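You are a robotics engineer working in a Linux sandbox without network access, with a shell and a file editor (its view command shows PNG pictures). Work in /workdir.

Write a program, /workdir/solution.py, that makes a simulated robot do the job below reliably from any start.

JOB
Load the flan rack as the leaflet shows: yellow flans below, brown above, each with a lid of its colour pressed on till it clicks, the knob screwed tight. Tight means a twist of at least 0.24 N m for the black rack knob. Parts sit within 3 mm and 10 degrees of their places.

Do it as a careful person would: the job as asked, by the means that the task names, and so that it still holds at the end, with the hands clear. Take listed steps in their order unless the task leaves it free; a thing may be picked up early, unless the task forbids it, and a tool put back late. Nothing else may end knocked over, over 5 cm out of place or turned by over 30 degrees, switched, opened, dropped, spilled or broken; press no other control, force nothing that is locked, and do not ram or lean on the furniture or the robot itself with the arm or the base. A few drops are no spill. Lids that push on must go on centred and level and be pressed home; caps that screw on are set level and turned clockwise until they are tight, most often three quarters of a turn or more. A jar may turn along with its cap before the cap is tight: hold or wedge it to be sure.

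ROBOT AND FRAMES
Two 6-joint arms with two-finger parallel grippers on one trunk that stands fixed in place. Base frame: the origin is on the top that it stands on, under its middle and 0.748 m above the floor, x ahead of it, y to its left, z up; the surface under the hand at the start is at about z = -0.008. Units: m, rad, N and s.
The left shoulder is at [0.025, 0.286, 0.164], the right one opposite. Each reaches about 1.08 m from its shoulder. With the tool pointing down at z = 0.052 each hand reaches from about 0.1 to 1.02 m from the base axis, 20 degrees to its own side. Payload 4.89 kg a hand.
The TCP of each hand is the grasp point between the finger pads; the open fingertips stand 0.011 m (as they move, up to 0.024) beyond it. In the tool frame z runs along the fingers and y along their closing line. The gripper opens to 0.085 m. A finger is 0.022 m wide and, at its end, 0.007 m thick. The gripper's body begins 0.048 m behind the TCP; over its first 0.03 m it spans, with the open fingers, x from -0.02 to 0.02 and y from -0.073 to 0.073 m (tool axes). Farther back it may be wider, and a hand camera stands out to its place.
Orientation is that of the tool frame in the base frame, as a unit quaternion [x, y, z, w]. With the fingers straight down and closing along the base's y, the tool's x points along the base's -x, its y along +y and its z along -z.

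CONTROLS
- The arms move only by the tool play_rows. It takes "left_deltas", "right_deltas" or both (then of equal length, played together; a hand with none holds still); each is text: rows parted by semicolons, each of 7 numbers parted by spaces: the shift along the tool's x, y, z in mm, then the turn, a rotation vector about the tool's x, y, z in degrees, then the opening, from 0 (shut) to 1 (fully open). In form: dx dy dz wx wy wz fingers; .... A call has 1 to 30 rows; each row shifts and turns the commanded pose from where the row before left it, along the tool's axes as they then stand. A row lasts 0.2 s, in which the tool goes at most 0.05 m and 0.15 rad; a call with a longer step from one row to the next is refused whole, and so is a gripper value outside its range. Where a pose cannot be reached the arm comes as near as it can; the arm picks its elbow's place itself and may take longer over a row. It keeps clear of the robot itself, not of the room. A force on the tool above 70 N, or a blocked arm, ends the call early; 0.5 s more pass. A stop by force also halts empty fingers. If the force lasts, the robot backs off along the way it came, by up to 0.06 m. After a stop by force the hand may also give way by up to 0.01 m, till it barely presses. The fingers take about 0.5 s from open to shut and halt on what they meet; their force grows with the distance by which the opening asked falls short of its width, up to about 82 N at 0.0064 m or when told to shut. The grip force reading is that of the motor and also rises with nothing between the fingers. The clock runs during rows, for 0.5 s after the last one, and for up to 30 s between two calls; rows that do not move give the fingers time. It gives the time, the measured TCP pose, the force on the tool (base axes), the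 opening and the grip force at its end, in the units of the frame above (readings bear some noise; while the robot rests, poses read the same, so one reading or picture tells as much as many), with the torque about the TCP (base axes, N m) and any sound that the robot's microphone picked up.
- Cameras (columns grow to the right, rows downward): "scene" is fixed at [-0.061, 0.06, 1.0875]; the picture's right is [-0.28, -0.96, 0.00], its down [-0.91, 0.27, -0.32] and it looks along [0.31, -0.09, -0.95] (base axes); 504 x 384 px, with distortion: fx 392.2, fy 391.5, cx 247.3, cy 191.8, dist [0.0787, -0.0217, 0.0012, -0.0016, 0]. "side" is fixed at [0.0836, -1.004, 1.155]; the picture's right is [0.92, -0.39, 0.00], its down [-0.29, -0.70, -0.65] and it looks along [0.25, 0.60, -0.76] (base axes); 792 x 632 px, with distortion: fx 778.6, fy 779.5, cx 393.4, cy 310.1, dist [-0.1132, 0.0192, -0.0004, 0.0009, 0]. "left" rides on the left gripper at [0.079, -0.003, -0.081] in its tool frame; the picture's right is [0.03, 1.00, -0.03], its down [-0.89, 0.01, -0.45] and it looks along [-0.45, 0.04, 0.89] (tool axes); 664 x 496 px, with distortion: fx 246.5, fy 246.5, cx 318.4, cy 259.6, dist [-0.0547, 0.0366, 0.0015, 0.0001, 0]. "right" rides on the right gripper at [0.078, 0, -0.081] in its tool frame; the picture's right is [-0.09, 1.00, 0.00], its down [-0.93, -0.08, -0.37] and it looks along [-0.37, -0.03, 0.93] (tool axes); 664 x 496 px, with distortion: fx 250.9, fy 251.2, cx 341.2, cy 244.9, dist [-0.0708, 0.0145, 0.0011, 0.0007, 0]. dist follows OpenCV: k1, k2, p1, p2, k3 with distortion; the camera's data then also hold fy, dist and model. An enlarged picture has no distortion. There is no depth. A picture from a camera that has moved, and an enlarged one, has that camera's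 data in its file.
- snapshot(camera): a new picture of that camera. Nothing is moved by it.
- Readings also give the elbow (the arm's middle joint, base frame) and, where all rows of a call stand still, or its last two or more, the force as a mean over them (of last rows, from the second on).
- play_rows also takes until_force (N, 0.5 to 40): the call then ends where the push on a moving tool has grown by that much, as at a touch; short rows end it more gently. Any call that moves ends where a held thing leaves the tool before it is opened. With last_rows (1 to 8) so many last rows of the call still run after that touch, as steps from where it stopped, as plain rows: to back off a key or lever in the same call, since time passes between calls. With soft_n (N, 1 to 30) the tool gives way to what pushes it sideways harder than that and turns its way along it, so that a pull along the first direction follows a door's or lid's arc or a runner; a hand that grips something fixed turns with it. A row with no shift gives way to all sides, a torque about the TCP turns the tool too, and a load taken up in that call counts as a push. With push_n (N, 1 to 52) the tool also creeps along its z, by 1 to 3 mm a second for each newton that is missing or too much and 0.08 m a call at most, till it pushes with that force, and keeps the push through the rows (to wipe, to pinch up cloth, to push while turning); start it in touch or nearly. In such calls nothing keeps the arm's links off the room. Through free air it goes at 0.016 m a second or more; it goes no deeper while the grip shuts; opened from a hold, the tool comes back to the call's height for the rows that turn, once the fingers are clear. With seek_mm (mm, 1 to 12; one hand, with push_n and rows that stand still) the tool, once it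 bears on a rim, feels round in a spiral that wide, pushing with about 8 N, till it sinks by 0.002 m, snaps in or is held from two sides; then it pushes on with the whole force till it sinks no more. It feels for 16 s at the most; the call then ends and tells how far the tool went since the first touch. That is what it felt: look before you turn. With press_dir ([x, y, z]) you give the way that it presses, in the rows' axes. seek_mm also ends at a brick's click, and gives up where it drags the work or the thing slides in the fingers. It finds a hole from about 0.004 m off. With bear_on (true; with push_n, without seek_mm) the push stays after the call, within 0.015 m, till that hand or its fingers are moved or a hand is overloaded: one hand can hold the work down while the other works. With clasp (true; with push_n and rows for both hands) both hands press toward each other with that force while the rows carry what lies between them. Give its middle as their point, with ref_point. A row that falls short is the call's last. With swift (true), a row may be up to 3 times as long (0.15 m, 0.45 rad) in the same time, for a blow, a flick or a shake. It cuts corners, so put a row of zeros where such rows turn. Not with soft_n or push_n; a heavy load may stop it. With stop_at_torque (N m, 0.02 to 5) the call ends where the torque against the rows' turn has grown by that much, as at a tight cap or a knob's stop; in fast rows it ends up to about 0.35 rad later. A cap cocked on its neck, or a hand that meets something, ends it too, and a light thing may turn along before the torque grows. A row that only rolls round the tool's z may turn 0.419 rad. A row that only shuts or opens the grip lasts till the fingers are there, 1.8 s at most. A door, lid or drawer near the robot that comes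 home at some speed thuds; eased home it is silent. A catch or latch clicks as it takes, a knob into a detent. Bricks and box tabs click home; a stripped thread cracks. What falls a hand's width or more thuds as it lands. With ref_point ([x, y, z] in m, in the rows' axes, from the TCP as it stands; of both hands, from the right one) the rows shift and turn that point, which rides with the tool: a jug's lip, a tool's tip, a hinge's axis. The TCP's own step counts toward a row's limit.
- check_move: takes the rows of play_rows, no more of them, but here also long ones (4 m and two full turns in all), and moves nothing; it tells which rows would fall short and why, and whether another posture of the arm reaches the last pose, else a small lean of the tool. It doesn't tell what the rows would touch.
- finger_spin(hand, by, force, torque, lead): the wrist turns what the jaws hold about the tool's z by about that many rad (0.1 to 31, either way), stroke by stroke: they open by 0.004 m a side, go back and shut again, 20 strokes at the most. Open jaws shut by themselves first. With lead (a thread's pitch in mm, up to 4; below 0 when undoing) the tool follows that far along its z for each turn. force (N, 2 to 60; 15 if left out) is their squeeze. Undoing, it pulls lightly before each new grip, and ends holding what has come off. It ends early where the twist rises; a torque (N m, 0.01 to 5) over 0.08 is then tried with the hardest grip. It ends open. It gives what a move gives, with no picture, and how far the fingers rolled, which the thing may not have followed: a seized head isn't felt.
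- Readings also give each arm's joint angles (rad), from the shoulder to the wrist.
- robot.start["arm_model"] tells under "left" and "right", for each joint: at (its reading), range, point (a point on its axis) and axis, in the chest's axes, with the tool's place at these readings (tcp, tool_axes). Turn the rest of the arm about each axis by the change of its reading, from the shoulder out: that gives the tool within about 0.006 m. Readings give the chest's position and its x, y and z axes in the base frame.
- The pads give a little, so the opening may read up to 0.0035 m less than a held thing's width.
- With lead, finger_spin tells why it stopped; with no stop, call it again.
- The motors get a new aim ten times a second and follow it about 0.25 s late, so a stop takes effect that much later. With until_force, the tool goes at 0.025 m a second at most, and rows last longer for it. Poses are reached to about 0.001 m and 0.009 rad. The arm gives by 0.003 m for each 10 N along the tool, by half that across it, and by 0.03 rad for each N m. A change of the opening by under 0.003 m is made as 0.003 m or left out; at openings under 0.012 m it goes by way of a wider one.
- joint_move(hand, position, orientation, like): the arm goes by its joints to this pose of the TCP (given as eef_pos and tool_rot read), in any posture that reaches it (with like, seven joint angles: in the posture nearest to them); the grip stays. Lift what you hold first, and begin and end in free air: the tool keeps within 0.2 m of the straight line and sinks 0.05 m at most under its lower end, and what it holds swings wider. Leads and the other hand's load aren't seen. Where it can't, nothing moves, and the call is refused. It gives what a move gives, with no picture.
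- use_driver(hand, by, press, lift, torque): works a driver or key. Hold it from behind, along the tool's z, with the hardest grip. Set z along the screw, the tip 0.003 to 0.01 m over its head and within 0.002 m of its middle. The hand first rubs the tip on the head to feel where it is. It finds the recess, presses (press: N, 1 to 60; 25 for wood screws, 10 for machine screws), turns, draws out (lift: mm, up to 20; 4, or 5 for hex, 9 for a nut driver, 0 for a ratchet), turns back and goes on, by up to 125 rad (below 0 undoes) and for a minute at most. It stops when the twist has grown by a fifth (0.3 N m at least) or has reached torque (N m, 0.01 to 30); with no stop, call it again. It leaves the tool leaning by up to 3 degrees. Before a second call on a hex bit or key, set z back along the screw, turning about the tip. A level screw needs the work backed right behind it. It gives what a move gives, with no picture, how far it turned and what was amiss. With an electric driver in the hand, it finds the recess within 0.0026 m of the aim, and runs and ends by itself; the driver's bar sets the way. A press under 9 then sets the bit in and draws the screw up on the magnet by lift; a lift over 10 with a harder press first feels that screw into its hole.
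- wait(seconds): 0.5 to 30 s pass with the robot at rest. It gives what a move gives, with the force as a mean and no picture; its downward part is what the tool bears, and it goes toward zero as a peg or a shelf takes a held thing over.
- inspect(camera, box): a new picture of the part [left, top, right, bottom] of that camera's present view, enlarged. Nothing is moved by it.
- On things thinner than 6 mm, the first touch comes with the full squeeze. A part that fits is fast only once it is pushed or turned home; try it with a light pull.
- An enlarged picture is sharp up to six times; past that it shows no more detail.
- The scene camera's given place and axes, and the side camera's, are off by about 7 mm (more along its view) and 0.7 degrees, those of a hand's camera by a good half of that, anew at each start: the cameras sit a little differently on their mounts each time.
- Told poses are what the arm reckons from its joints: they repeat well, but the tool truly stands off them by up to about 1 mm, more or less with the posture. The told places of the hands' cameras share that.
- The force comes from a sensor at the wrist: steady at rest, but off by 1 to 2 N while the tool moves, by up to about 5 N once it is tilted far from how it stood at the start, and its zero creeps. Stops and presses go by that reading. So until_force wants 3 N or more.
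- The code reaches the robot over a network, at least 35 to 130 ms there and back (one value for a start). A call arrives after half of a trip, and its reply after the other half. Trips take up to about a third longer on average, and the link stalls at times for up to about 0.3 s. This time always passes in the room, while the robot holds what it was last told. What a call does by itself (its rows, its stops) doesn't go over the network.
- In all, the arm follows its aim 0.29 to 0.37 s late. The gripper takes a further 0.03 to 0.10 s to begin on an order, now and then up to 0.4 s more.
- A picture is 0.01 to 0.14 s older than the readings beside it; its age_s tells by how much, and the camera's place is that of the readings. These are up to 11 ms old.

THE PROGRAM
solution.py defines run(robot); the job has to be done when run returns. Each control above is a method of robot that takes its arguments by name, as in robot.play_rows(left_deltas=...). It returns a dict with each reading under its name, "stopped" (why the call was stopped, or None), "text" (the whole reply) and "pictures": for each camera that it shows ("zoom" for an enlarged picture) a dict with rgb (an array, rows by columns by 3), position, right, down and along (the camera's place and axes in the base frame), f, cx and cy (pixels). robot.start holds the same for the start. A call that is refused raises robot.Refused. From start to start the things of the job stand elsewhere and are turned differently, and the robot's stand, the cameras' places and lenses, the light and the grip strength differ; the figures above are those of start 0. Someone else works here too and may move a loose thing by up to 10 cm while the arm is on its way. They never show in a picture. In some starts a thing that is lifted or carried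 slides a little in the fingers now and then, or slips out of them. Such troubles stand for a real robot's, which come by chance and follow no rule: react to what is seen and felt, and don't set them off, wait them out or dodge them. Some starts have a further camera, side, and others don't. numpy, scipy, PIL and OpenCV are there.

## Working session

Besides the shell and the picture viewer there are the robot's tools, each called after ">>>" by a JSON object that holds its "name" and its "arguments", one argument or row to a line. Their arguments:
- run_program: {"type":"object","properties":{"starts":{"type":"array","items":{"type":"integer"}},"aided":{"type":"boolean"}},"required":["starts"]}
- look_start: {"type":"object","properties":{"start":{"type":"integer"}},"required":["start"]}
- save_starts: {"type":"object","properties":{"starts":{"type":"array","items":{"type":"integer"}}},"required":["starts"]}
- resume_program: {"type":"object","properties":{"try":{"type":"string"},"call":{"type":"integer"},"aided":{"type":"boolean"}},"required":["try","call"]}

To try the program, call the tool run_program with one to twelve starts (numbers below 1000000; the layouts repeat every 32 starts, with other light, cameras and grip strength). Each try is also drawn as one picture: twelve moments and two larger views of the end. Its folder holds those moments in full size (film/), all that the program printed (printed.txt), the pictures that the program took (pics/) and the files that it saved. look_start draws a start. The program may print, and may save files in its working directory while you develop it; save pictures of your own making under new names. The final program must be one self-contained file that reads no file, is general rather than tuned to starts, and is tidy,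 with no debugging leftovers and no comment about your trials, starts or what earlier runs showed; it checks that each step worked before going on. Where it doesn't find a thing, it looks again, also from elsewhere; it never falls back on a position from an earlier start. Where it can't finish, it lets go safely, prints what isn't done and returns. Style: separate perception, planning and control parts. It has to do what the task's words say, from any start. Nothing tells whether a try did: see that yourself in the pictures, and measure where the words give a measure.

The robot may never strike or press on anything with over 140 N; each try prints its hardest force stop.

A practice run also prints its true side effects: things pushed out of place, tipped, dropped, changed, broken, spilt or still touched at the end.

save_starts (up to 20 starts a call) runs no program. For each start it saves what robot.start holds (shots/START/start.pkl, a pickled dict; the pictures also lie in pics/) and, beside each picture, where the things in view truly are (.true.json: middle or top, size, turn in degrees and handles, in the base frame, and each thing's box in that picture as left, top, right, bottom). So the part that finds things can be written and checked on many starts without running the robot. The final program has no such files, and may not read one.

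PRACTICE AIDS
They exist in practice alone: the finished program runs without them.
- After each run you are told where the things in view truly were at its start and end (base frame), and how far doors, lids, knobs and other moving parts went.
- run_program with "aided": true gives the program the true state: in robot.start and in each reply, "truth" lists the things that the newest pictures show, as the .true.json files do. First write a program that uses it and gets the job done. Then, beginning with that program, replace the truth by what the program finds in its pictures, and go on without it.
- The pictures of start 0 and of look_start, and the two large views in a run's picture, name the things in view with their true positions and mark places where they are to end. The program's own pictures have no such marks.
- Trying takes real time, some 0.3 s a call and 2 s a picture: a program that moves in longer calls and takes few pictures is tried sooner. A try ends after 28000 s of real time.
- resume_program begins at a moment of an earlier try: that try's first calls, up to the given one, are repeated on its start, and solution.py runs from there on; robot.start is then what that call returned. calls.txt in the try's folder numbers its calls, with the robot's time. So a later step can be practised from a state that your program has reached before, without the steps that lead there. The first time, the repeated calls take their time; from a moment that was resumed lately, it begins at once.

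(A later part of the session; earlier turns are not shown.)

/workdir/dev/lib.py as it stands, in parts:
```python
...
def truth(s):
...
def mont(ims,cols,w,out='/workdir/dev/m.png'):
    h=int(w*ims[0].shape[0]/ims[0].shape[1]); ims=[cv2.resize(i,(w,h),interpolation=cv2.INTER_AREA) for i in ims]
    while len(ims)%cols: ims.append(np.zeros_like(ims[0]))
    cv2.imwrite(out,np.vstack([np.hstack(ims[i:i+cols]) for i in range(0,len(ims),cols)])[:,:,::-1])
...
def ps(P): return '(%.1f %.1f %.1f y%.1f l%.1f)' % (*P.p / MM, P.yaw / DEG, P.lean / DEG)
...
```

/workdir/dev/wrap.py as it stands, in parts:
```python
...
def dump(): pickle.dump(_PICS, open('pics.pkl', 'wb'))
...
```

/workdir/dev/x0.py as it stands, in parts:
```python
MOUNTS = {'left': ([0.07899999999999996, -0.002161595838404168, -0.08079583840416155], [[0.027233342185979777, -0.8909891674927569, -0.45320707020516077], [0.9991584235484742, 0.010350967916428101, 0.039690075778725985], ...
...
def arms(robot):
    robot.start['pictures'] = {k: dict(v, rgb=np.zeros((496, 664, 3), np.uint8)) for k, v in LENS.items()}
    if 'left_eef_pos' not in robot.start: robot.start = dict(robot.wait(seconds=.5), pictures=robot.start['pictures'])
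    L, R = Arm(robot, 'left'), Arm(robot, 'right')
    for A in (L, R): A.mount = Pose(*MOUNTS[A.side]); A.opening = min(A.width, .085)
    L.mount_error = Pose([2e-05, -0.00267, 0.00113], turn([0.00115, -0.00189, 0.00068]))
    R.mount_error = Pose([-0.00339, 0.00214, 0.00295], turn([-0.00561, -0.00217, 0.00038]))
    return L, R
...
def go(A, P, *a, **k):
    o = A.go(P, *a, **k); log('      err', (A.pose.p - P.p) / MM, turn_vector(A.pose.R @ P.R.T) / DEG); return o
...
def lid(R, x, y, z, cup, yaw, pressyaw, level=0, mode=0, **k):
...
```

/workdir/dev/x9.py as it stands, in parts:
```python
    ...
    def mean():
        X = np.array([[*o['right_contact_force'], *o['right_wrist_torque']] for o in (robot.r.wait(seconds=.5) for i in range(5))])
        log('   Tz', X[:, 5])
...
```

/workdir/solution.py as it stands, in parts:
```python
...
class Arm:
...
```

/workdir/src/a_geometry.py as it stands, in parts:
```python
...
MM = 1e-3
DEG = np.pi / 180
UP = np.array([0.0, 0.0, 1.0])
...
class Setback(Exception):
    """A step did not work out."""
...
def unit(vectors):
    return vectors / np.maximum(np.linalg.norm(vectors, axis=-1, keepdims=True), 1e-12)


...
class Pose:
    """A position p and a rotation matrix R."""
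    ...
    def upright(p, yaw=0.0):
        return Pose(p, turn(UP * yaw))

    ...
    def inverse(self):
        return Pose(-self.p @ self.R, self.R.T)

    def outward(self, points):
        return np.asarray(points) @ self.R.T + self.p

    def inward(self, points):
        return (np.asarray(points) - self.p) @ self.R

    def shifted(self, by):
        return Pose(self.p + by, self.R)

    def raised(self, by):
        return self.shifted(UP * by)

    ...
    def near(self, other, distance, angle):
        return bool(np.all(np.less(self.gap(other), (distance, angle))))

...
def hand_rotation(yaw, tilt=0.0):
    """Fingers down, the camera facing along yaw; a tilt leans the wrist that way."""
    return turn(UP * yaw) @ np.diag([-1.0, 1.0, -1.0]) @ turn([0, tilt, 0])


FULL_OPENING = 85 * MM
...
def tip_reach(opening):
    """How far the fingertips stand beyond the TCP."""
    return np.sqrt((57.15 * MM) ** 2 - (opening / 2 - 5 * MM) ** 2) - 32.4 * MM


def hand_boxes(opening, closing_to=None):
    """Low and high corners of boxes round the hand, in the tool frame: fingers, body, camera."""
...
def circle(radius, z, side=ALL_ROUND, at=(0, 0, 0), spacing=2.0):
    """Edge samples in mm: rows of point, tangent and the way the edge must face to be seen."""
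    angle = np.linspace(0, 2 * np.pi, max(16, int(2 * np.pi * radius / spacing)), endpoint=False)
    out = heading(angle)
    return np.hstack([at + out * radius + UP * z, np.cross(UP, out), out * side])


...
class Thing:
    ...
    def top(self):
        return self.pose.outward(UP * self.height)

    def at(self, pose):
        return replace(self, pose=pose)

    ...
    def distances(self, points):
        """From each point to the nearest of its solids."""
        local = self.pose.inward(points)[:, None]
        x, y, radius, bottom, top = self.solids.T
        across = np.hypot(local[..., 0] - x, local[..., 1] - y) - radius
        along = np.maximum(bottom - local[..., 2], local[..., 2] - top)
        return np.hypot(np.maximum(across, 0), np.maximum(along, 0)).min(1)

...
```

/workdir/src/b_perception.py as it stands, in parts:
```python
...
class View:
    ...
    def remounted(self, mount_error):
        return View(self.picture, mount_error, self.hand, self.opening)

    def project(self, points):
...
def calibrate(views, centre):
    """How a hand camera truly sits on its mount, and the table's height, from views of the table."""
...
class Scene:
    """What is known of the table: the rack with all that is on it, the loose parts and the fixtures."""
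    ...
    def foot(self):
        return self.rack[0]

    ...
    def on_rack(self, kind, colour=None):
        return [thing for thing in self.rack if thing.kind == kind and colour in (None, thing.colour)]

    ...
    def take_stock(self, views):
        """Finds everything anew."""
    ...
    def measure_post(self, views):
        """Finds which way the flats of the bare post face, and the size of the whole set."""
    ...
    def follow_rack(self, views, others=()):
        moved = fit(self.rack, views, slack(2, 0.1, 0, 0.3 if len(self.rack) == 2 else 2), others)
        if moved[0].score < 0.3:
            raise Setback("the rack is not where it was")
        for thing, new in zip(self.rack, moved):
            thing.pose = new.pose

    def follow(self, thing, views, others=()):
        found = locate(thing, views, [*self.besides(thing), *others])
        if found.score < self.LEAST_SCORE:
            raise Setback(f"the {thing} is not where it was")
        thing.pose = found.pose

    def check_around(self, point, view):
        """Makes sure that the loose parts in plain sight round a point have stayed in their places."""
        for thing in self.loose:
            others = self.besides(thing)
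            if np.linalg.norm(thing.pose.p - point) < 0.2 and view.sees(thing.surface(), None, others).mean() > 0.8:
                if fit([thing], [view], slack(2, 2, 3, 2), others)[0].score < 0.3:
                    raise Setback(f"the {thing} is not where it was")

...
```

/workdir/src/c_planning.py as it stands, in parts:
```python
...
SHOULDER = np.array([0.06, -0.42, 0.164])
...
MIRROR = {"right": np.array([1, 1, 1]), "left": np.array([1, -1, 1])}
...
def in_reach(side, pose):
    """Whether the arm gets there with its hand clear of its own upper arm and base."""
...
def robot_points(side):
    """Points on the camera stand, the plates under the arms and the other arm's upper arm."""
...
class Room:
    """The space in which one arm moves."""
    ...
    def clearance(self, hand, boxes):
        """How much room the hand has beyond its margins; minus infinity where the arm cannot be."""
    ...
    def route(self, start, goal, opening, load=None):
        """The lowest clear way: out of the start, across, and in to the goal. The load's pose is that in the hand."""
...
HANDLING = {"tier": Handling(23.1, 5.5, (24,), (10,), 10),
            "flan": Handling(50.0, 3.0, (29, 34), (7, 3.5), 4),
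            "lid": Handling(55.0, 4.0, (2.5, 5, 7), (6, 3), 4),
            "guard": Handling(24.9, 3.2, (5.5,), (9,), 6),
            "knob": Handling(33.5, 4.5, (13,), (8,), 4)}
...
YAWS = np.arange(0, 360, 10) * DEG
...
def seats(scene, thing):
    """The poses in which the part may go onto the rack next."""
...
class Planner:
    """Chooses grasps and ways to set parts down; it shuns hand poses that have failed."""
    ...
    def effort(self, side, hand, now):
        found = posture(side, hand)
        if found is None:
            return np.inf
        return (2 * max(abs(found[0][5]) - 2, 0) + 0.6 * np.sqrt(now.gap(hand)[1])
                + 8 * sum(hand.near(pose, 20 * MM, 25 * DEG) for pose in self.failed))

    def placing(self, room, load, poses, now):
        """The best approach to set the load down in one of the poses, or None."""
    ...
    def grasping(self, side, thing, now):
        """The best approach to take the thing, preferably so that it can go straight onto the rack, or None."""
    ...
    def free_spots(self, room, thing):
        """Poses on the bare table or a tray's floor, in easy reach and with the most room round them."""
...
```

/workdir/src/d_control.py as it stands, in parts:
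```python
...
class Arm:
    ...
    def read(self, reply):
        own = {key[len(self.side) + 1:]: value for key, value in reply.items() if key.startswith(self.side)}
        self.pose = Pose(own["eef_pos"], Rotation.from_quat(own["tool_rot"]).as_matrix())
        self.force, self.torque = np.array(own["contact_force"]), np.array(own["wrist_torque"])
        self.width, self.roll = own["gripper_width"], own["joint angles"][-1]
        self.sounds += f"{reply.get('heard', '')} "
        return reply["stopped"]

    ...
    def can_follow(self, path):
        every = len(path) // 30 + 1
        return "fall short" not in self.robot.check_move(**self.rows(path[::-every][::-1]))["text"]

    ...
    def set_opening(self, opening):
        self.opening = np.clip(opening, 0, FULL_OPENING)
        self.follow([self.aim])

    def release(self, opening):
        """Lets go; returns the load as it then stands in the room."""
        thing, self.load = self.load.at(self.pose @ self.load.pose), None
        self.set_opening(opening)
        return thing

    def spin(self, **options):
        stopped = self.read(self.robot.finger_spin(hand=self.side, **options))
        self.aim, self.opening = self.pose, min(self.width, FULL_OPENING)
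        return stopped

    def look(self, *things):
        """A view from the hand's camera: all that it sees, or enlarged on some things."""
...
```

```bash
cd /workdir && cat > src/e_job.py <<'EOF'


# ======================================================================================
# The job: the leaflet's steps, each checked before the next
# ======================================================================================

LEAFLET = [("tier", "", 1), ("flan", "yellow", 3), ("lid", "yellow", 3),
           ("tier", "", 2), ("flan", "brown", 3), ("lid", "brown", 3), ("guard", "", 1), ("knob", "", 1)]

# For the right arm; the left one mirrors them. Survey rows: the camera's place, and the hand's yaw and tilt.
PARKING = np.array([0.38, -0.44, 0.30])
SURVEY = [(0.36, -0.30, 0.42, 0, 15), (0.40, -0.32, 0.38, 90, 20), (0.42, -0.20, 0.36, 165, 10),
          (0.22, -0.13, 0.31, 20, -10), (0.34, -0.04, 0.36, -80, 20)]

SEAT_TOLERANCE = 3 * MM
LID_PRESSES = (20, 32, 42, 52)
TIGHT = 0.5
MOST_SETBACKS = 14


class Job:
    def __init__(self, robot):
        self.robot, self.scene = robot, Scene()
        self.arms = {side: Arm(robot, side) for side in MIRROR}
        self.planner = Planner(self.scene)
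        self.calibrated, self.fastened = False, []

    def run(self):
        for _ in range(MOST_SETBACKS):
            try:
                self.empty_hands()
                self.survey()
                self.assemble()
                break
            except (Setback, self.robot.Refused) as trouble:
                print(f"Setback: {trouble}")
        self.withdraw()
        undone = [f"{colour} {kind} not on the rack".strip() for kind, colour, count in LEAFLET
                  if len(self.scene.on_rack(kind, colour)) < count]
        undone += [f"{thing} not fastened" for thing in self.unfastened()]
        print("Not done: " + "; ".join(undone) if undone else "The rack is loaded and the knob is tight.")

    def unfastened(self):
        return [thing for thing in self.scene.rack if thing.kind in ("lid", "knob") and thing not in self.fastened]

    def assemble(self):
        self.fasten()
        for kind, colour, count in LEAFLET:
            while len(self.scene.on_rack(kind, colour)) < count:
                arm, thing = self.choose(kind, colour)
                self.pick(arm, thing)
                self.put_on_rack(arm)
                self.fasten(arm)

    def fasten(self, arm=None):
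        for thing in self.unfastened():
            (self.press_lid if thing.kind == "lid" else self.screw_knob)(arm or self.arms["right"], thing)
            self.fastened.append(thing)

    # ---- moving about

    def travel(self, arm, goal, opening=None, then=()):
        """Takes a hand to a pose in free air, from which the further poses must be in reach too."""
        opening = arm.opening if opening is None else opening
        path = Room(self.scene, arm.side).route(arm.aim, goal, max(opening, arm.width), arm.load)
        if not arm.can_follow([*path, *then]):
            self.planner.failed += then
            raise Setback(f"the {arm.side} arm cannot reach that way")
        arm.opening = opening
        if arm.follow(path) or not arm.pose.near(goal, 5 * MM, 3 * DEG):
            raise Setback(f"the {arm.side} arm was held up on its way")

    def park(self, arm):
        goal = Pose(PARKING * MIRROR[arm.side], hand_rotation(0))
        if not arm.pose.near(goal, 10 * MM, 5 * DEG):
            self.travel(arm, goal)

    def make_way(self, arm):
        for other in self.arms.values():
            if other is not arm:
                self.park(other)

    def empty_hands(self):
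        for arm in self.arms.values():
            if arm.load:
                self.put_aside(arm)

    def withdraw(self):
        for arm in self.arms.values():
            try:
                if arm.load:
                    self.put_aside(arm)
                self.park(arm)
            except (Setback, self.robot.Refused) as trouble:
                print(f"While withdrawing: {trouble}")

    # ---- looking round

    def survey(self):
        views = {side: self.look_round(arm) for side, arm in self.arms.items()}
        if not self.calibrated:
            found = {side: calibrate(views[side], np.array([0.33, -0.14, 0]) * MIRROR[side]) for side in views}
            self.scene.table, self.calibrated = np.mean([table for _, table in found.values()]), True
            for side, (error, table) in found.items():
                arm = self.arms[side]
                arm.mount_error = error.shifted(arm.mount.R[2] * (table - self.scene.table))
        self.scene.take_stock([view.remounted(self.arms[side].mount_error) for side in views for view in views[side]])
        if len(self.scene.rack) == 2:
            self.scene.measure_post(self.look_at_rack(self.arms["left"]))

    def look_round(self, arm):
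        self.make_way(arm)
        views = []
        for *place, yaw, tilt in SURVEY:
            rotation = hand_rotation(yaw * DEG * MIRROR[arm.side][1], tilt * DEG)
            self.travel(arm, Pose(place * MIRROR[arm.side] - rotation @ arm.mount.p, rotation), FULL_OPENING)
            views.append(arm.look())
        return views

    def look_at_rack(self, arm):
        self.make_way(arm)
        views = []
        for pose in self.planner.viewpoints(arm.side, arm.mount):
            self.travel(arm, pose, FULL_OPENING)
            views.append(arm.look(*self.scene.rack))
        return views

    # ---- taking and placing parts

    def choose(self, kind, colour):
        """The arm and the part to take next; awkward parts go first, while the choice of seats is widest."""
        options = []
        for thing, arm in product(self.scene.loose, self.arms.values()):
            if (thing.kind, thing.colour) == (kind, colour) and (thing.pose.p * MIRROR[arm.side])[1] < 0.12:
                grasp = self.planner.grasping(arm.side, thing, arm.aim)
                if grasp:
                    steep = grasp.clearance > 0 and grasp.cost < 15 and grasp.hand.lean < 160 * DEG
                    options.append((not steep, grasp.cost, arm, thing))
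        if not options:
            raise Setback(f"no {colour} {kind} is in sight and in reach".replace("  ", " "))
        return min(options, key=lambda option: option[:2])[2:]

    def pick(self, arm, thing):
        self.make_way(arm)
        views = []
        for _ in range(4):
            grasp = self.planner.grasping(arm.side, thing, arm.aim)
            if not grasp or views and grasp.lookout.near(arm.aim, 8 * MM, 12 * DEG):
                break
            self.travel(arm, grasp.lookout, grasp.opening, [grasp.hand])
            self.scene.check_around(thing.pose.p, arm.look())
            views.append(arm.look(thing))
            self.scene.follow(thing, views)
        else:
            grasp = None
        if not grasp or grasp.clearance < -1.5 * MM:
            raise Setback(f"the fingers have no room round the {thing}")
        arm.opening = grasp.opening
        arm.go(grasp.entry)
        if arm.go(grasp.hand, 5 * MM, until_force=5):
            self.give_up(arm, grasp, f"the fingers met something on the way to the {thing}")
        hold = thing.pose.inverse() @ grasp.hand
        self.scene.follow(thing, [*views, arm.look(thing)])
        if not arm.pose.near(thing.pose @ hold, 1.5 * MM, 3 * DEG):
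            arm.go(thing.pose @ hold, 2 * MM, until_force=5)
        handling = HANDLING[thing.kind]
        width = handling.width * thing.scale * MM
        arm.set_opening(width - handling.squeeze * MM)
        if abs(arm.width - width) > 2 * MM:
            arm.set_opening(grasp.opening)
            self.give_up(arm, grasp, f"the jaws did not close on the {thing} alone")
        self.scene.loose.remove(thing)
        arm.load = thing.at(arm.pose.inverse() @ thing.pose)
        arm.go(arm.aim.raised(15 * MM), 8 * MM)

    def give_up(self, arm, approach, reason):
        self.planner.failed.append(approach.hand)
        arm.go(approach.entry)
        raise Setback(reason)

    def line_up(self, arm):
        """Brings the load over its seat and sees how it lies in the hand and where the seat is."""
        scene, seen = self.scene, False
        for _ in range(4):
            place = self.planner.placing(Room(scene, arm.side), arm.load, seats(scene, arm.load), arm.aim)
            if not place:
                break
            if seen and place.lookout.near(arm.aim, 10 * MM, 12 * DEG):
                return place
            self.travel(arm, place.lookout, then=[place.hand])
            thing = arm.load.at(arm.pose @ arm.load.pose)
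            seat = (place.hand @ arm.load.pose).p
            support = min(scene.rack, key=lambda other: other.distances([seat - UP * 3 * MM])[0])
            view, seen = arm.look(thing, support, scene.rack[-1]), True
            scene.follow(thing, [view])
            arm.load.pose = arm.pose.inverse() @ thing.pose
            scene.follow_rack([view], [thing])
            if thing.kind == "lid":
                scene.follow(support, [view], [thing])
        raise Setback(f"the {arm.load} cannot go onto the rack as it is held")

    def lower(self, arm, place):
        """Lowers the load till it bears; returns how far it stands over its seat."""
        touch = HANDLING[arm.load.kind].touch
        arm.go(arm.aim.raised(place.hand.p[2] - 5 * MM - arm.aim.p[2]), touch * MM / 2, until_force=touch, soft_n=max(touch / 5, 1))
        return arm.pose.p[2] - place.hand.p[2]

    def put_on_rack(self, arm):
        for _ in range(3):
            place = self.line_up(arm)
            arm.go(place.entry)
            arm.sounds = ""
            height = self.lower(arm, place)
            if height > SEAT_TOLERANCE:
                arm.follow([arm.aim] * 5, push_n=8, seek_mm=4)
                height = self.lower(arm, place)
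            if height < SEAT_TOLERANCE:
                break
            arm.go(arm.aim.raised(place.entry.p[2] - arm.aim.p[2]), 5 * MM, soft_n=2)
        else:
            self.give_up(arm, place, f"the {arm.load} does not go into its seat")
        if arm.load.kind == "knob":
            self.start_thread(arm)
        thing = arm.release(place.opening)
        self.scene.loose.append(thing)
        arm.go(arm.aim.raised(50 * MM))
        self.scene.follow(thing, [arm.look(thing)])
        if not self.planner.seated(thing):
            raise Setback(f"the {thing} does not sit in its seat")
        self.scene.loose.remove(thing)
        self.scene.rack.append(thing)

    def put_aside(self, arm):
        room = Room(self.scene, arm.side)
        place = self.planner.placing(room, arm.load, self.planner.free_spots(room, arm.load), arm.aim)
        if not place:
            raise Setback(f"there is no room to put the {arm.load} down")
        self.travel(arm, place.entry.raised(15 * MM), then=[place.hand])
        self.lower(arm, place)
        self.scene.loose.append(arm.release(place.opening))

    # ---- fastening

    def press_lid(self, arm, lid):
        """Presses the lid's middle with the shut fingers, harder each time, till it has clicked."""
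        if "snap" in arm.sounds:
            return
        self.make_way(arm)
        hand = self.planner.pressing(arm.side, lid, arm.aim)
        self.travel(arm, hand.raised(20 * MM), 0, [hand])
        arm.go(hand.raised(-5 * MM), 3 * MM, until_force=4)
        for force in LID_PRESSES:
            if "snap" not in arm.sounds:
                arm.follow([arm.aim] * 12, push_n=force)
        arm.go(arm.aim.raised(40 * MM))
        if "snap" not in arm.sounds:
            self.scene.rack.remove(lid)
            self.scene.loose.append(lid)
            raise Setback(f"the {lid} did not click")

    def turn_knob(self, arm, angle, step, **options):
        return arm.follow([arm.aim @ Pose.upright((0, 0, 0), a) for a in np.arange(step, angle + step / 2, step)], **options)

    def start_thread(self, arm):
        """Gives the held knob a first turn, and tries with a light pull that the thread has taken it."""
        self.turn_knob(arm, 2.8 - arm.roll, 8 * DEG, push_n=4, soft_n=2)
        arm.aim = arm.pose
        arm.go(arm.aim.raised(4 * MM), 1 * MM, until_force=3)

    def screw_knob(self, arm, knob):
        self.make_way(arm)
        guard, = self.scene.on_rack("guard")
        for _ in range(5):
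            self.reach_knob(arm, knob)
            stopped = arm.spin(by=31, force=15, torque=0.05, lead=1.25)
            arm.go(arm.aim.raised(40 * MM))
            view = arm.look(knob, guard)
            self.scene.follow_rack([view])
            self.scene.follow(knob, [view])
            if stopped and knob.pose.p[2] < guard.top[2] + 1.5 * MM and self.tighten(arm, knob):
                return
        raise Setback("the knob does not get tight")

    def reach_knob(self, arm, knob):
        bearing = np.arctan2(*(knob.pose.p - SHOULDER * MIRROR[arm.side])[1::-1])
        hand = Pose(knob.pose.p + UP * 35 * MM, hand_rotation(bearing))
        self.travel(arm, hand.raised(40 * MM), 50 * MM, [hand])
        if arm.go(hand, 5 * MM, until_force=5):
            raise Setback("the fingers met something on the way to the knob")

    def tighten(self, arm, knob):
        """Turns the seated knob in short steps while pressing down, so that the rack does not turn along."""
        self.reach_knob(arm, knob)
        arm.set_opening(28 * MM * knob.scale)
        arm.follow([arm.aim] * 5, push_n=25)
        twists = []
        while len(twists) < 10 and (len(twists) < 4 or min(twists[-2:]) < TIGHT):
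            self.turn_knob(arm, 6 * DEG, 2 * DEG, push_n=25)
            twists.append(arm.torque[2])
        arm.set_opening(50 * MM)
        arm.go(arm.aim.raised(50 * MM))
        return min(twists[-2:]) >= TIGHT


def run(robot):
    Job(robot).run()
EOF
cat >> src/c_planning.py <<'EOF'

    def seated(self, thing):
        return any(seat.near(thing.pose, 3 * MM, 9 * DEG) for seat in seats(self.scene, thing))

    def pressing(self, side, lid, now):
        """The pose in which the shut fingertips touch the middle of the lid."""
        room, boxes = Room(self.scene, side, lid), hand_boxes(0)
        hands = [Pose(lid.top + UP * (tip_reach(0) - 1.5 * MM), hand_rotation(yaw)) for yaw in YAWS]
        return min(hands, key=lambda hand: self.effort(side, hand, now) - room.clearance(hand.raised(8 * MM), boxes) / MM)

    def viewpoints(self, side, mount):
        """Hand poses from which its camera looks at the rack from all round."""
        room, boxes, poses = Room(self.scene, side), hand_boxes(FULL_OPENING), []
        for yaw in np.arange(-60, 211, 54) * DEG * MIRROR[side][1]:
            rotation = hand_rotation(yaw, -20 * DEG)
            eye = self.scene.foot.pose.p + UP * 0.085 - 0.26 * unit(rotation @ mount.R @ [0, -0.25, 1])
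            poses.append(Pose(eye - rotation @ mount.p, rotation))
        return [pose for pose in poses if room.clearance(pose, boxes) > 15 * MM]
EOF
cat > dev/t11.py <<'EOF'
# offline: perception on the survey logs, then the planner through the whole job
from lib import *
exec(open('x0.py').read().split('LENS')[0])
for s in eval(sys.argv[1]):
    V,z=survey(s); A=V['right']+V['left']; T=truth(s); t0=time.time()
    try: sc=pickle.load(open(f'/tmp/sc{s}.pkl','rb')); assert len(sys.argv)<3
    except Exception:
        sc=Scene(); sc.table=z; sc.take_stock(A); pickle.dump(sc,open(f'/tmp/sc{s}.pkl','wb'))
    f=[t for t in T if t.kind=='foot'][0]
    for t in sc.rack: t.pose=Pose.upright(t.pose.p,f.pose.yaw-30*DEG)
    print('start',s,len(sc.loose),len(sc.trays),round(time.time()-t0))
    job=Job.__new__(Job); job.scene=sc; job.planner=pl=Planner(sc)
    class FA: pass
    job.arms={}
    for side in MIRROR:
        a=FA(); a.side=side; a.aim=a.park=Pose(PARKING*MIRROR[side],hand_rotation(0)); a.mount=Pose(*MOUNTS[side]); job.arms[side]=a
    def mv(a,g,op,load=None):
        try: p=Room(sc,a.side).route(a.aim,g,op,load); r='%d/%.0f'%(len(p),max(q.p[2] for q in p)/MM)
        except Setback as e: r='NOWAY'
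        a.aim=g; return r
    for a in job.arms.values():
        o=[]
        for *place,yaw,tilt in SURVEY:
            R=hand_rotation(yaw*DEG*MIRROR[a.side][1],tilt*DEG); o.append(mv(a,Pose(place*MIRROR[a.side]-R@a.mount.p,R),.085))
        if a.side=='left': o+=['|']+[mv(a,p,.085) for p in pl.viewpoints(a.side,a.mount)]
        print('  ',*o,end='')
    print()
    for kind,colour,count in LEAFLET:
        while len(sc.on_rack(kind,colour))<count:
            t0=time.time(); a,th=job.choose(kind,colour); o=[]
            for b in job.arms.values():
                if b is not a and b.aim is not b.park: o.append(mv(b,b.park,.07))
            g=pl.grasping(a.side,th,a.aim); o.append(mv(a,g.lookout,g.opening)); a.aim=g.hand.raised(.015)
            sc.loose.remove(th); load=th.at(g.hand.inverse()@th.pose)
            p=pl.placing(Room(sc,a.side),load,seats(sc,load),a.aim)
            if p: o.append(mv(a,p.lookout,.06,load)); a.aim=p.hand.raised(.05); new=th.at(p.hand@load.pose)
            else: new=th.at(seats(sc,load)[0])
            sc.rack.append(new)
            if not p or 'NOWAY' in o or g.cost>6 or g.clearance<.001 or p.clearance<.003 or not in_reach(a.side,a.aim) or time.time()-t0>8:
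                print('   %-12s %s %s tilt %.0f low %.1f op %.0f cl %.1f cost %.1f'%(th,a.side[0],ps(th.pose),180-g.hand.lean/DEG,th.pose.inward(g.hand.outward([-.011,0,tip_reach(HANDLING[kind].width*MM)]))[2]/MM,g.opening/MM,g.clearance/MM,g.cost),'place cl %.1f'%(p.clearance/MM) if p else 'NOPLACE',*o,in_reach(a.side,a.aim),'%.1fs'%(time.time()-t0))
EOF
cd dev; export OMP_NUM_THREADS=1; (python t11.py '[0,6,15,19,24]' > o0.txt 2>&1 &  python t11.py '[3,11,17,21,29]' > o1.txt 2>&1; wait); cat o0.txt o1.txt
```

```text
start 0 16 2 19
   9/323 17/323 16/279 26/268 22/259   9/322 17/322 16/277 26/267 22/257 | 33/257 12/248 12/248
   yellow flan  l (204.9 261.4 -2.8 y-0.0 l0.0) tilt 15 low 28.8 op 65 cl 11.8 cost 16.9 NOPLACE 15/149 True 1.5s
   yellow lid   r (371.6 -404.1 -2.8 y-0.0 l0.0) tilt 0 low 2.3 op 68 cl 5.3 cost 0.0 place cl 1.1 14/300 10/300 22/175 True 2.3s
   yellow lid   r (288.3 -436.9 -2.8 y0.0 l0.0) tilt 15 low 2.3 op 68 cl 4.9 cost 2.0 place cl 1.0 15/145 24/145 True 1.1s
   yellow lid   r (243.8 -240.3 -2.8 y-0.0 l0.0) tilt 15 low 2.3 op 68 cl 5.2 cost 2.2 place cl 1.1 15/145 39/177 True 0.7s
   brown lid    r (163.0 -299.3 -8.8 y0.0 l0.0) tilt 40 low 2.3 op 68 cl 1.2 cost 7.5 place cl 1.0 12/165 15/186 True 3.1s
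   brown lid    r (329.4 -338.9 -2.8 y0.0 l0.0) tilt 0 low 2.3 op 68 cl 9.8 cost 0.5 place cl 1.0 15/185 16/199 True 1.5s
   brown lid    r (318.7 -260.1 -2.8 y-0.0 l0.0) tilt 0 low 2.3 op 68 cl 19.7 cost 0.0 place cl 1.0 10/171 17/199 True 0.7s
start 6 16 2 19
   9/323 17/323 16/279 26/268 22/259   9/322 17/322 16/277 26/267 22/257 | 13/257 NOWAY 12/252 12/252
   yellow lid   r (132.5 -294.6 2.3 y-0.0 l0.0) tilt 40 low 2.5 op 67 cl 0.1 cost 8.7 place cl 1.0 24/300 15/300 22/136 True 1.9s
   yellow lid   r (239.0 -229.7 2.3 y0.0 l0.0) tilt 15 low 2.5 op 67 cl 10.1 cost 2.2 place cl 1.0 15/130 14/148 True 1.2s
   yellow lid   r (158.4 -226.0 2.3 y0.0 l0.0) tilt 15 low 2.5 op 67 cl 8.6 cost 2.2 place cl 1.0 13/123 22/202 True 0.7s
   brown lid    r (212.6 -312.8 2.3 y0.0 l0.0) tilt 28 low 2.5 op 67 cl 5.0 cost 3.4 place cl 0.9 20/300 12/300 18/198 True 5.6s
   brown lid    r (267.4 -145.0 2.3 y-0.0 l0.0) tilt 0 low 2.5 op 67 cl 7.4 cost 0.4 place cl 1.0 9/177 14/202 True 4.3s
   brown lid    l (179.3 -98.6 2.3 y0.0 l0.0) tilt 15 low 5.0 op 67 cl 0.3 cost 7.9 place cl 1.1 18/300 24/300 15/205 True 4.0s
start 15 16 2 19
   9/323 17/323 16/279 26/268 22/259   9/322 17/322 16/277 26/267 22/257 | 13/257 19/253 12/253 12/253
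   tier         r (503.8 -359.4 -1.9 y47.8 l0.0) tilt 40 low 24.0 op 43 cl 20.0 cost 4.5 place cl 3.0 27/300 15/259 NOWAY True 1.0s
   yellow lid   r (333.5 -256.7 4.0 y-0.0 l0.0) tilt 0 low 2.6 op 66 cl 6.9 cost 0.5 place cl 1.0 19/300 12/300 18/182 True 2.7s
   yellow lid   r (308.2 -342.0 4.0 y-0.0 l0.0) tilt 15 low 2.6 op 66 cl 13.7 cost 1.9 place cl 1.0 15/152 19/149 True 1.5s
   yellow lid   r (202.8 -351.3 0.4 y0.4 l5.2) tilt 36 low 7.1 op 60 cl 0.0 cost 18.4 place cl 1.5 21/183 30/205 True 1.1s
   brown lid    r (137.3 -256.1 -2.0 y-0.0 l0.0) tilt 40 low 2.6 op 66 cl 4.0 cost 4.7 place cl 1.0 21/300 15/300 19/190 True 5.1s
   brown lid    r (220.7 -148.6 4.1 y-0.0 l0.0) tilt 28 low 2.6 op 60 cl 1.3 cost 7.7 place cl 1.0 13/177 14/198 True 4.5s
   brown lid    r (328.8 -188.1 4.0 y-0.0 l0.0) tilt 0 low 2.6 op 66 cl 13.2 cost 0.4 place cl 1.0 11/177 13/203 True 0.7s
start 19 16 2 19
   9/323 17/323 16/279 26/268 22/259   9/322 17/322 16/277 26/267 22/257 | 13/257 19/252 12/252 12/252
   yellow lid   r (349.2 -286.5 3.3 y0.0 l0.0) tilt 0 low 2.8 op 66 cl 5.1 cost 0.4 place cl 0.9 31/300 11/300 19/181 True 2.9s
   yellow lid   r (356.4 -206.9 3.3 y0.0 l0.0) tilt 0 low 2.8 op 66 cl 6.9 cost 0.0 place cl 0.9 10/151 18/181 True 1.7s
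   yellow lid   r (252.7 -210.5 3.3 y0.0 l0.0) tilt 0 low 2.8 op 66 cl 3.4 cost 1.1 place cl 0.9 13/191 18/181 True 0.8s
   tier         l (504.4 278.1 -2.7 y118.2 l0.0) tilt 0 low 24.0 op 42 cl 20.0 cost 0.1 place cl 3.0 18/300 12/300 20/262 True 0.2s
   brown lid    r (198.6 -387.0 -2.6 y0.0 l0.0) tilt 40 low 2.7 op 66 cl 12.3 cost 4.7 place cl 1.0 21/300 12/300 18/187 True 2.6s
   brown lid    r (346.3 -373.6 3.4 y0.0 l0.0) tilt 0 low 2.8 op 66 cl 9.6 cost 0.5 place cl 1.0 14/174 23/199 True 1.7s
   brown lid    r (275.3 -368.1 3.4 y0.0 l0.0) tilt 15 low 2.8 op 66 cl 9.6 cost 2.1 place cl 1.0 17/171 21/199 True 0.7s
start 24 16 2 20
   9/323 17/323 16/279 26/268 22/259   9/322 17/322 16/277 26/267 22/257 | 13/257 NOWAY 12/247 12/247 12/247
   tier         r (494.1 -430.6 -7.8 y9.9 l0.0) tilt 40 low 24.0 op 43 cl 20.0 cost 4.5 place cl 3.1 34/300 16/259 NOWAY True 1.1s
   yellow lid   r (250.4 -444.6 -1.8 y-0.0 l0.0) tilt 28 low 2.4 op 67 cl 9.9 cost 3.5 place cl 1.0 20/181 22/139 True 2.0s
   yellow lid   r (328.0 -363.9 -1.8 y-0.0 l0.0) tilt 0 low 2.4 op 67 cl 4.2 cost 0.6 place cl 1.0 17/166 22/176 True 1.5s
   yellow lid   r (219.9 -284.1 -1.8 y0.0 l0.0) tilt 15 low 2.4 op 67 cl 4.8 cost 2.3 place cl 1.0 21/166 21/198 True 0.8s
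   brown lid    r (236.1 -347.6 -1.8 y0.0 l0.0) tilt 28 low 2.4 op 67 cl 20.0 cost 3.4 place cl 1.0 23/300 12/300 15/193 True 2.7s
   brown lid    r (354.6 -467.8 -1.7 y-0.0 l0.0) tilt 0 low 2.4 op 67 cl 4.5 cost 0.6 place cl 1.0 16/173 40/198 True 1.6s
   brown lid    r (291.8 -236.1 -1.7 y-0.0 l0.0) tilt 0 low 2.4 op 67 cl 6.0 cost 0.9 place cl 1.0 20/170 17/198 True 0.8s
start 3 16 2 19
   9/323 17/323 16/279 26/268 22/259   9/322 17/322 16/277 26/267 22/257 | 13/257 NOWAY 12/255 12/255 12/255
   yellow lid   r (321.1 -238.2 5.2 y-0.0 l0.0) tilt 0 low 2.7 op 66 cl 9.7 cost 0.0 place cl 1.0 23/300 12/300 17/183 True 2.6s
   yellow lid   r (329.4 -434.6 5.3 y-0.0 l0.0) tilt 0 low 2.7 op 66 cl 7.7 cost 0.4 place cl 1.0 16/122 24/183 True 1.4s
   yellow lid   r (288.7 -342.4 5.3 y-0.0 l0.0) tilt 15 low 2.7 op 66 cl 19.7 cost 2.0 place cl 1.0 12/122 39/205 True 0.8s
   tier         l (548.3 224.0 -0.7 y25.7 l0.0) tilt 0 low 24.0 op 43 cl 20.0 cost 0.2 place cl 3.0 27/300 14/300 21/266 True 0.2s
   brown lid    r (195.3 -415.0 -0.7 y-0.0 l0.0) tilt 40 low 2.6 op 66 cl 7.4 cost 4.7 place cl 1.0 22/300 11/300 18/190 True 2.4s
   brown lid    r (393.9 -369.1 5.3 y-0.0 l0.0) tilt 0 low 2.7 op 66 cl 5.5 cost 0.6 place cl 1.0 15/178 19/203 True 1.5s
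   brown lid    r (219.9 -291.0 5.3 y0.0 l0.0) tilt 15 low 2.7 op 66 cl 8.2 cost 2.1 place cl 1.0 12/175 17/203 True 0.7s
start 11 16 2 18
   9/323 17/323 16/279 26/268 22/259   9/322 17/322 16/277 26/267 22/257 | 13/257 NOWAY 12/247 12/247 12/247
   tier         r (400.7 -362.6 -9.2 y-1.0 l0.0) tilt 40 low 24.0 op 43 cl 20.0 cost 4.5 place cl 3.0 27/300 15/259 22/244 True 0.9s
   yellow lid   r (215.8 -109.2 -3.2 y0.0 l0.0) tilt 0 low 2.8 op 66 cl 12.0 cost 0.0 place cl 1.0 18/300 16/300 14/175 True 4.1s
   yellow lid   r (294.8 -198.6 -3.3 y0.0 l0.0) tilt 0 low 2.8 op 66 cl 9.3 cost 0.4 place cl 1.0 11/145 19/175 True 2.2s
   yellow lid   r (306.4 -110.4 -3.3 y-0.0 l0.0) tilt 0 low 2.8 op 66 cl 1.6 cost 2.8 place cl 1.0 10/145 19/195 True 1.4s
   brown lid    r (173.5 -302.2 -3.2 y0.0 l0.0) tilt 28 low 2.7 op 66 cl 5.3 cost 3.5 place cl 1.0 19/300 14/300 18/190 True 2.4s
   brown lid    r (81.5 -261.0 -9.2 y-0.0 l0.0) tilt 28 low 2.7 op 66 cl 4.9 cost 3.5 place cl 1.0 NOWAY NOWAY True 1.6s
   brown lid    r (253.2 -305.2 -3.2 y-0.0 l0.0) tilt 15 low 2.8 op 66 cl 4.0 cost 2.1 place cl 1.0 15/170 20/195 True 0.7s
start 17 16 2 19
   9/323 17/323 16/279 26/268 22/259   9/322 17/322 16/277 26/267 22/257 | 13/257 NOWAY 12/247 12/247 12/247
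   yellow lid   r (318.5 -197.9 -2.8 y-0.0 l0.0) tilt 0 low 2.3 op 68 cl 9.0 cost 0.4 place cl 1.1 33/300 13/300 17/175 True 2.8s
   yellow lid   r (354.6 -344.2 -2.7 y-0.0 l0.0) tilt 0 low 2.3 op 62 cl 3.6 cost 1.9 place cl 1.0 14/116 22/175 True 1.4s
   yellow lid   r (244.9 -287.6 -2.7 y0.0 l0.0) tilt 15 low 2.3 op 68 cl 14.5 cost 1.9 place cl 1.1 12/145 24/197 True 0.7s
   brown lid    r (240.7 -420.3 -2.7 y0.0 l0.0) tilt 28 low 2.3 op 68 cl 17.5 cost 3.4 place cl 1.0 21/300 11/300 20/194 True 2.5s
   brown lid    r (347.3 -265.7 -2.7 y-0.0 l0.0) tilt 0 low 2.3 op 68 cl 6.0 cost 0.6 place cl 1.1 15/173 16/199 True 1.5s
   brown lid    r (218.9 -197.2 -2.7 y0.0 l0.0) tilt 15 low 2.3 op 68 cl 5.9 cost 1.9 place cl 1.1 10/171 17/198 True 0.6s
start 21 16 2 19
   9/323 17/323 16/279 26/268 22/259   9/322 17/322 16/277 26/267 22/257 | 13/257 12/247 12/247 12/247 12/247
   tier         r (498.3 -358.7 -8.3 y89.1 l0.0) tilt 28 low 24.0 op 42 cl 20.0 cost 3.2 place cl 0.4 27/300 14/259 20/250 True 0.8s
   yellow lid   r (236.4 -187.6 -2.4 y0.0 l0.0) tilt 0 low 2.9 op 65 cl 16.5 cost 0.0 place cl 0.9 25/300 14/300 16/176 True 2.6s
   yellow lid   r (330.7 -344.4 -2.4 y0.0 l0.0) tilt 0 low 2.9 op 65 cl 4.2 cost 0.4 place cl 0.9 16/166 23/176 True 1.5s
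   yellow lid   r (238.3 -307.5 -2.4 y0.0 l0.0) tilt 15 low 2.9 op 65 cl 20.0 cost 1.9 place cl 0.9 13/114 NOWAY True 0.6s
   tier         l (552.1 304.8 -8.3 y4.5 l0.0) tilt 0 low 24.1 op 42 cl 13.3 cost 0.2 place cl 2.9 20/300 12/300 20/256 True 0.3s
   brown lid    r (147.4 -249.3 -8.3 y0.0 l0.0) tilt 28 low 2.9 op 65 cl 3.7 cost 3.7 place cl 0.9 22/300 15/300 16/189 True 2.7s
   brown lid    r (315.3 -192.5 -2.3 y-0.0 l0.0) tilt 0 low 2.9 op 65 cl 8.1 cost 0.4 place cl 0.9 10/168 14/194 True 1.5s
   brown lid    r (312.2 -271.2 -2.4 y-0.0 l0.0) tilt 0 low 2.9 op 65 cl 20.0 cost 0.0 place cl 0.9 12/166 20/194 True 0.8s
start 29 16 2 20
   9/323 17/323 16/279 26/268 22/259   9/322 17/322 16/277 26/267 22/257 | 26/257 12/253 12/253 12/253
   yellow lid   r (291.7 -469.1 0.1 y0.3 l7.5) tilt 26 low 4.7 op 63 cl 2.7 cost 8.4 place cl 1.1 25/300 17/300 20/148 True 3.7s
   yellow lid   r (243.8 -330.1 3.9 y0.0 l0.0) tilt 15 low 2.2 op 69 cl 8.5 cost 2.3 place cl 1.1 17/131 19/150 True 1.3s
   yellow lid   r (262.2 -251.2 3.9 y0.0 l0.0) tilt 15 low 2.2 op 69 cl 4.4 cost 2.6 place cl 1.1 33/191 19/203 True 0.8s
   brown lid    r (229.6 -433.5 4.0 y-0.0 l0.0) tilt 28 low 2.2 op 69 cl 13.3 cost 3.4 place cl 1.1 21/300 11/300 21/201 True 2.7s
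   brown lid    r (324.3 -279.0 3.9 y0.0 l0.0) tilt 0 low 2.2 op 69 cl 5.6 cost 0.5 place cl 1.1 13/181 13/206 True 1.6s
   brown lid    r (313.0 -353.4 3.9 y0.0 l0.0) tilt 15 low 2.2 op 69 cl 6.5 cost 1.9 place cl 1.1 12/178 19/206 True 0.8s
```

```bash
cd /workdir/dev && cat > t12.py <<'EOF'
from lib import *
ims=[]
for s in (11,0):
  V,z=survey(s)
  for v in (V['right'][2],V['left'][2]):
    im=cv2.resize(v.rgb,None,fx=2,fy=2); im=(255*(im/255.)**.7).astype(np.uint8)
    P=np.vstack([circle(r,z,spacing=5) for r in (50,) for z in range(0,400,50)])[:,:3]*MM
    P=np.vstack([P,robot_points('right')[robot_points('right')[:,2]==.003]])
    for u in (v.project(P)+.5)*2: cv2.circle(im,(int(u[0]),int(u[1])),1,(0,255,0),-1)
    ims.append(im)
mont(ims,2,900)
EOF
python t12.py
```

```text
(no output)
```

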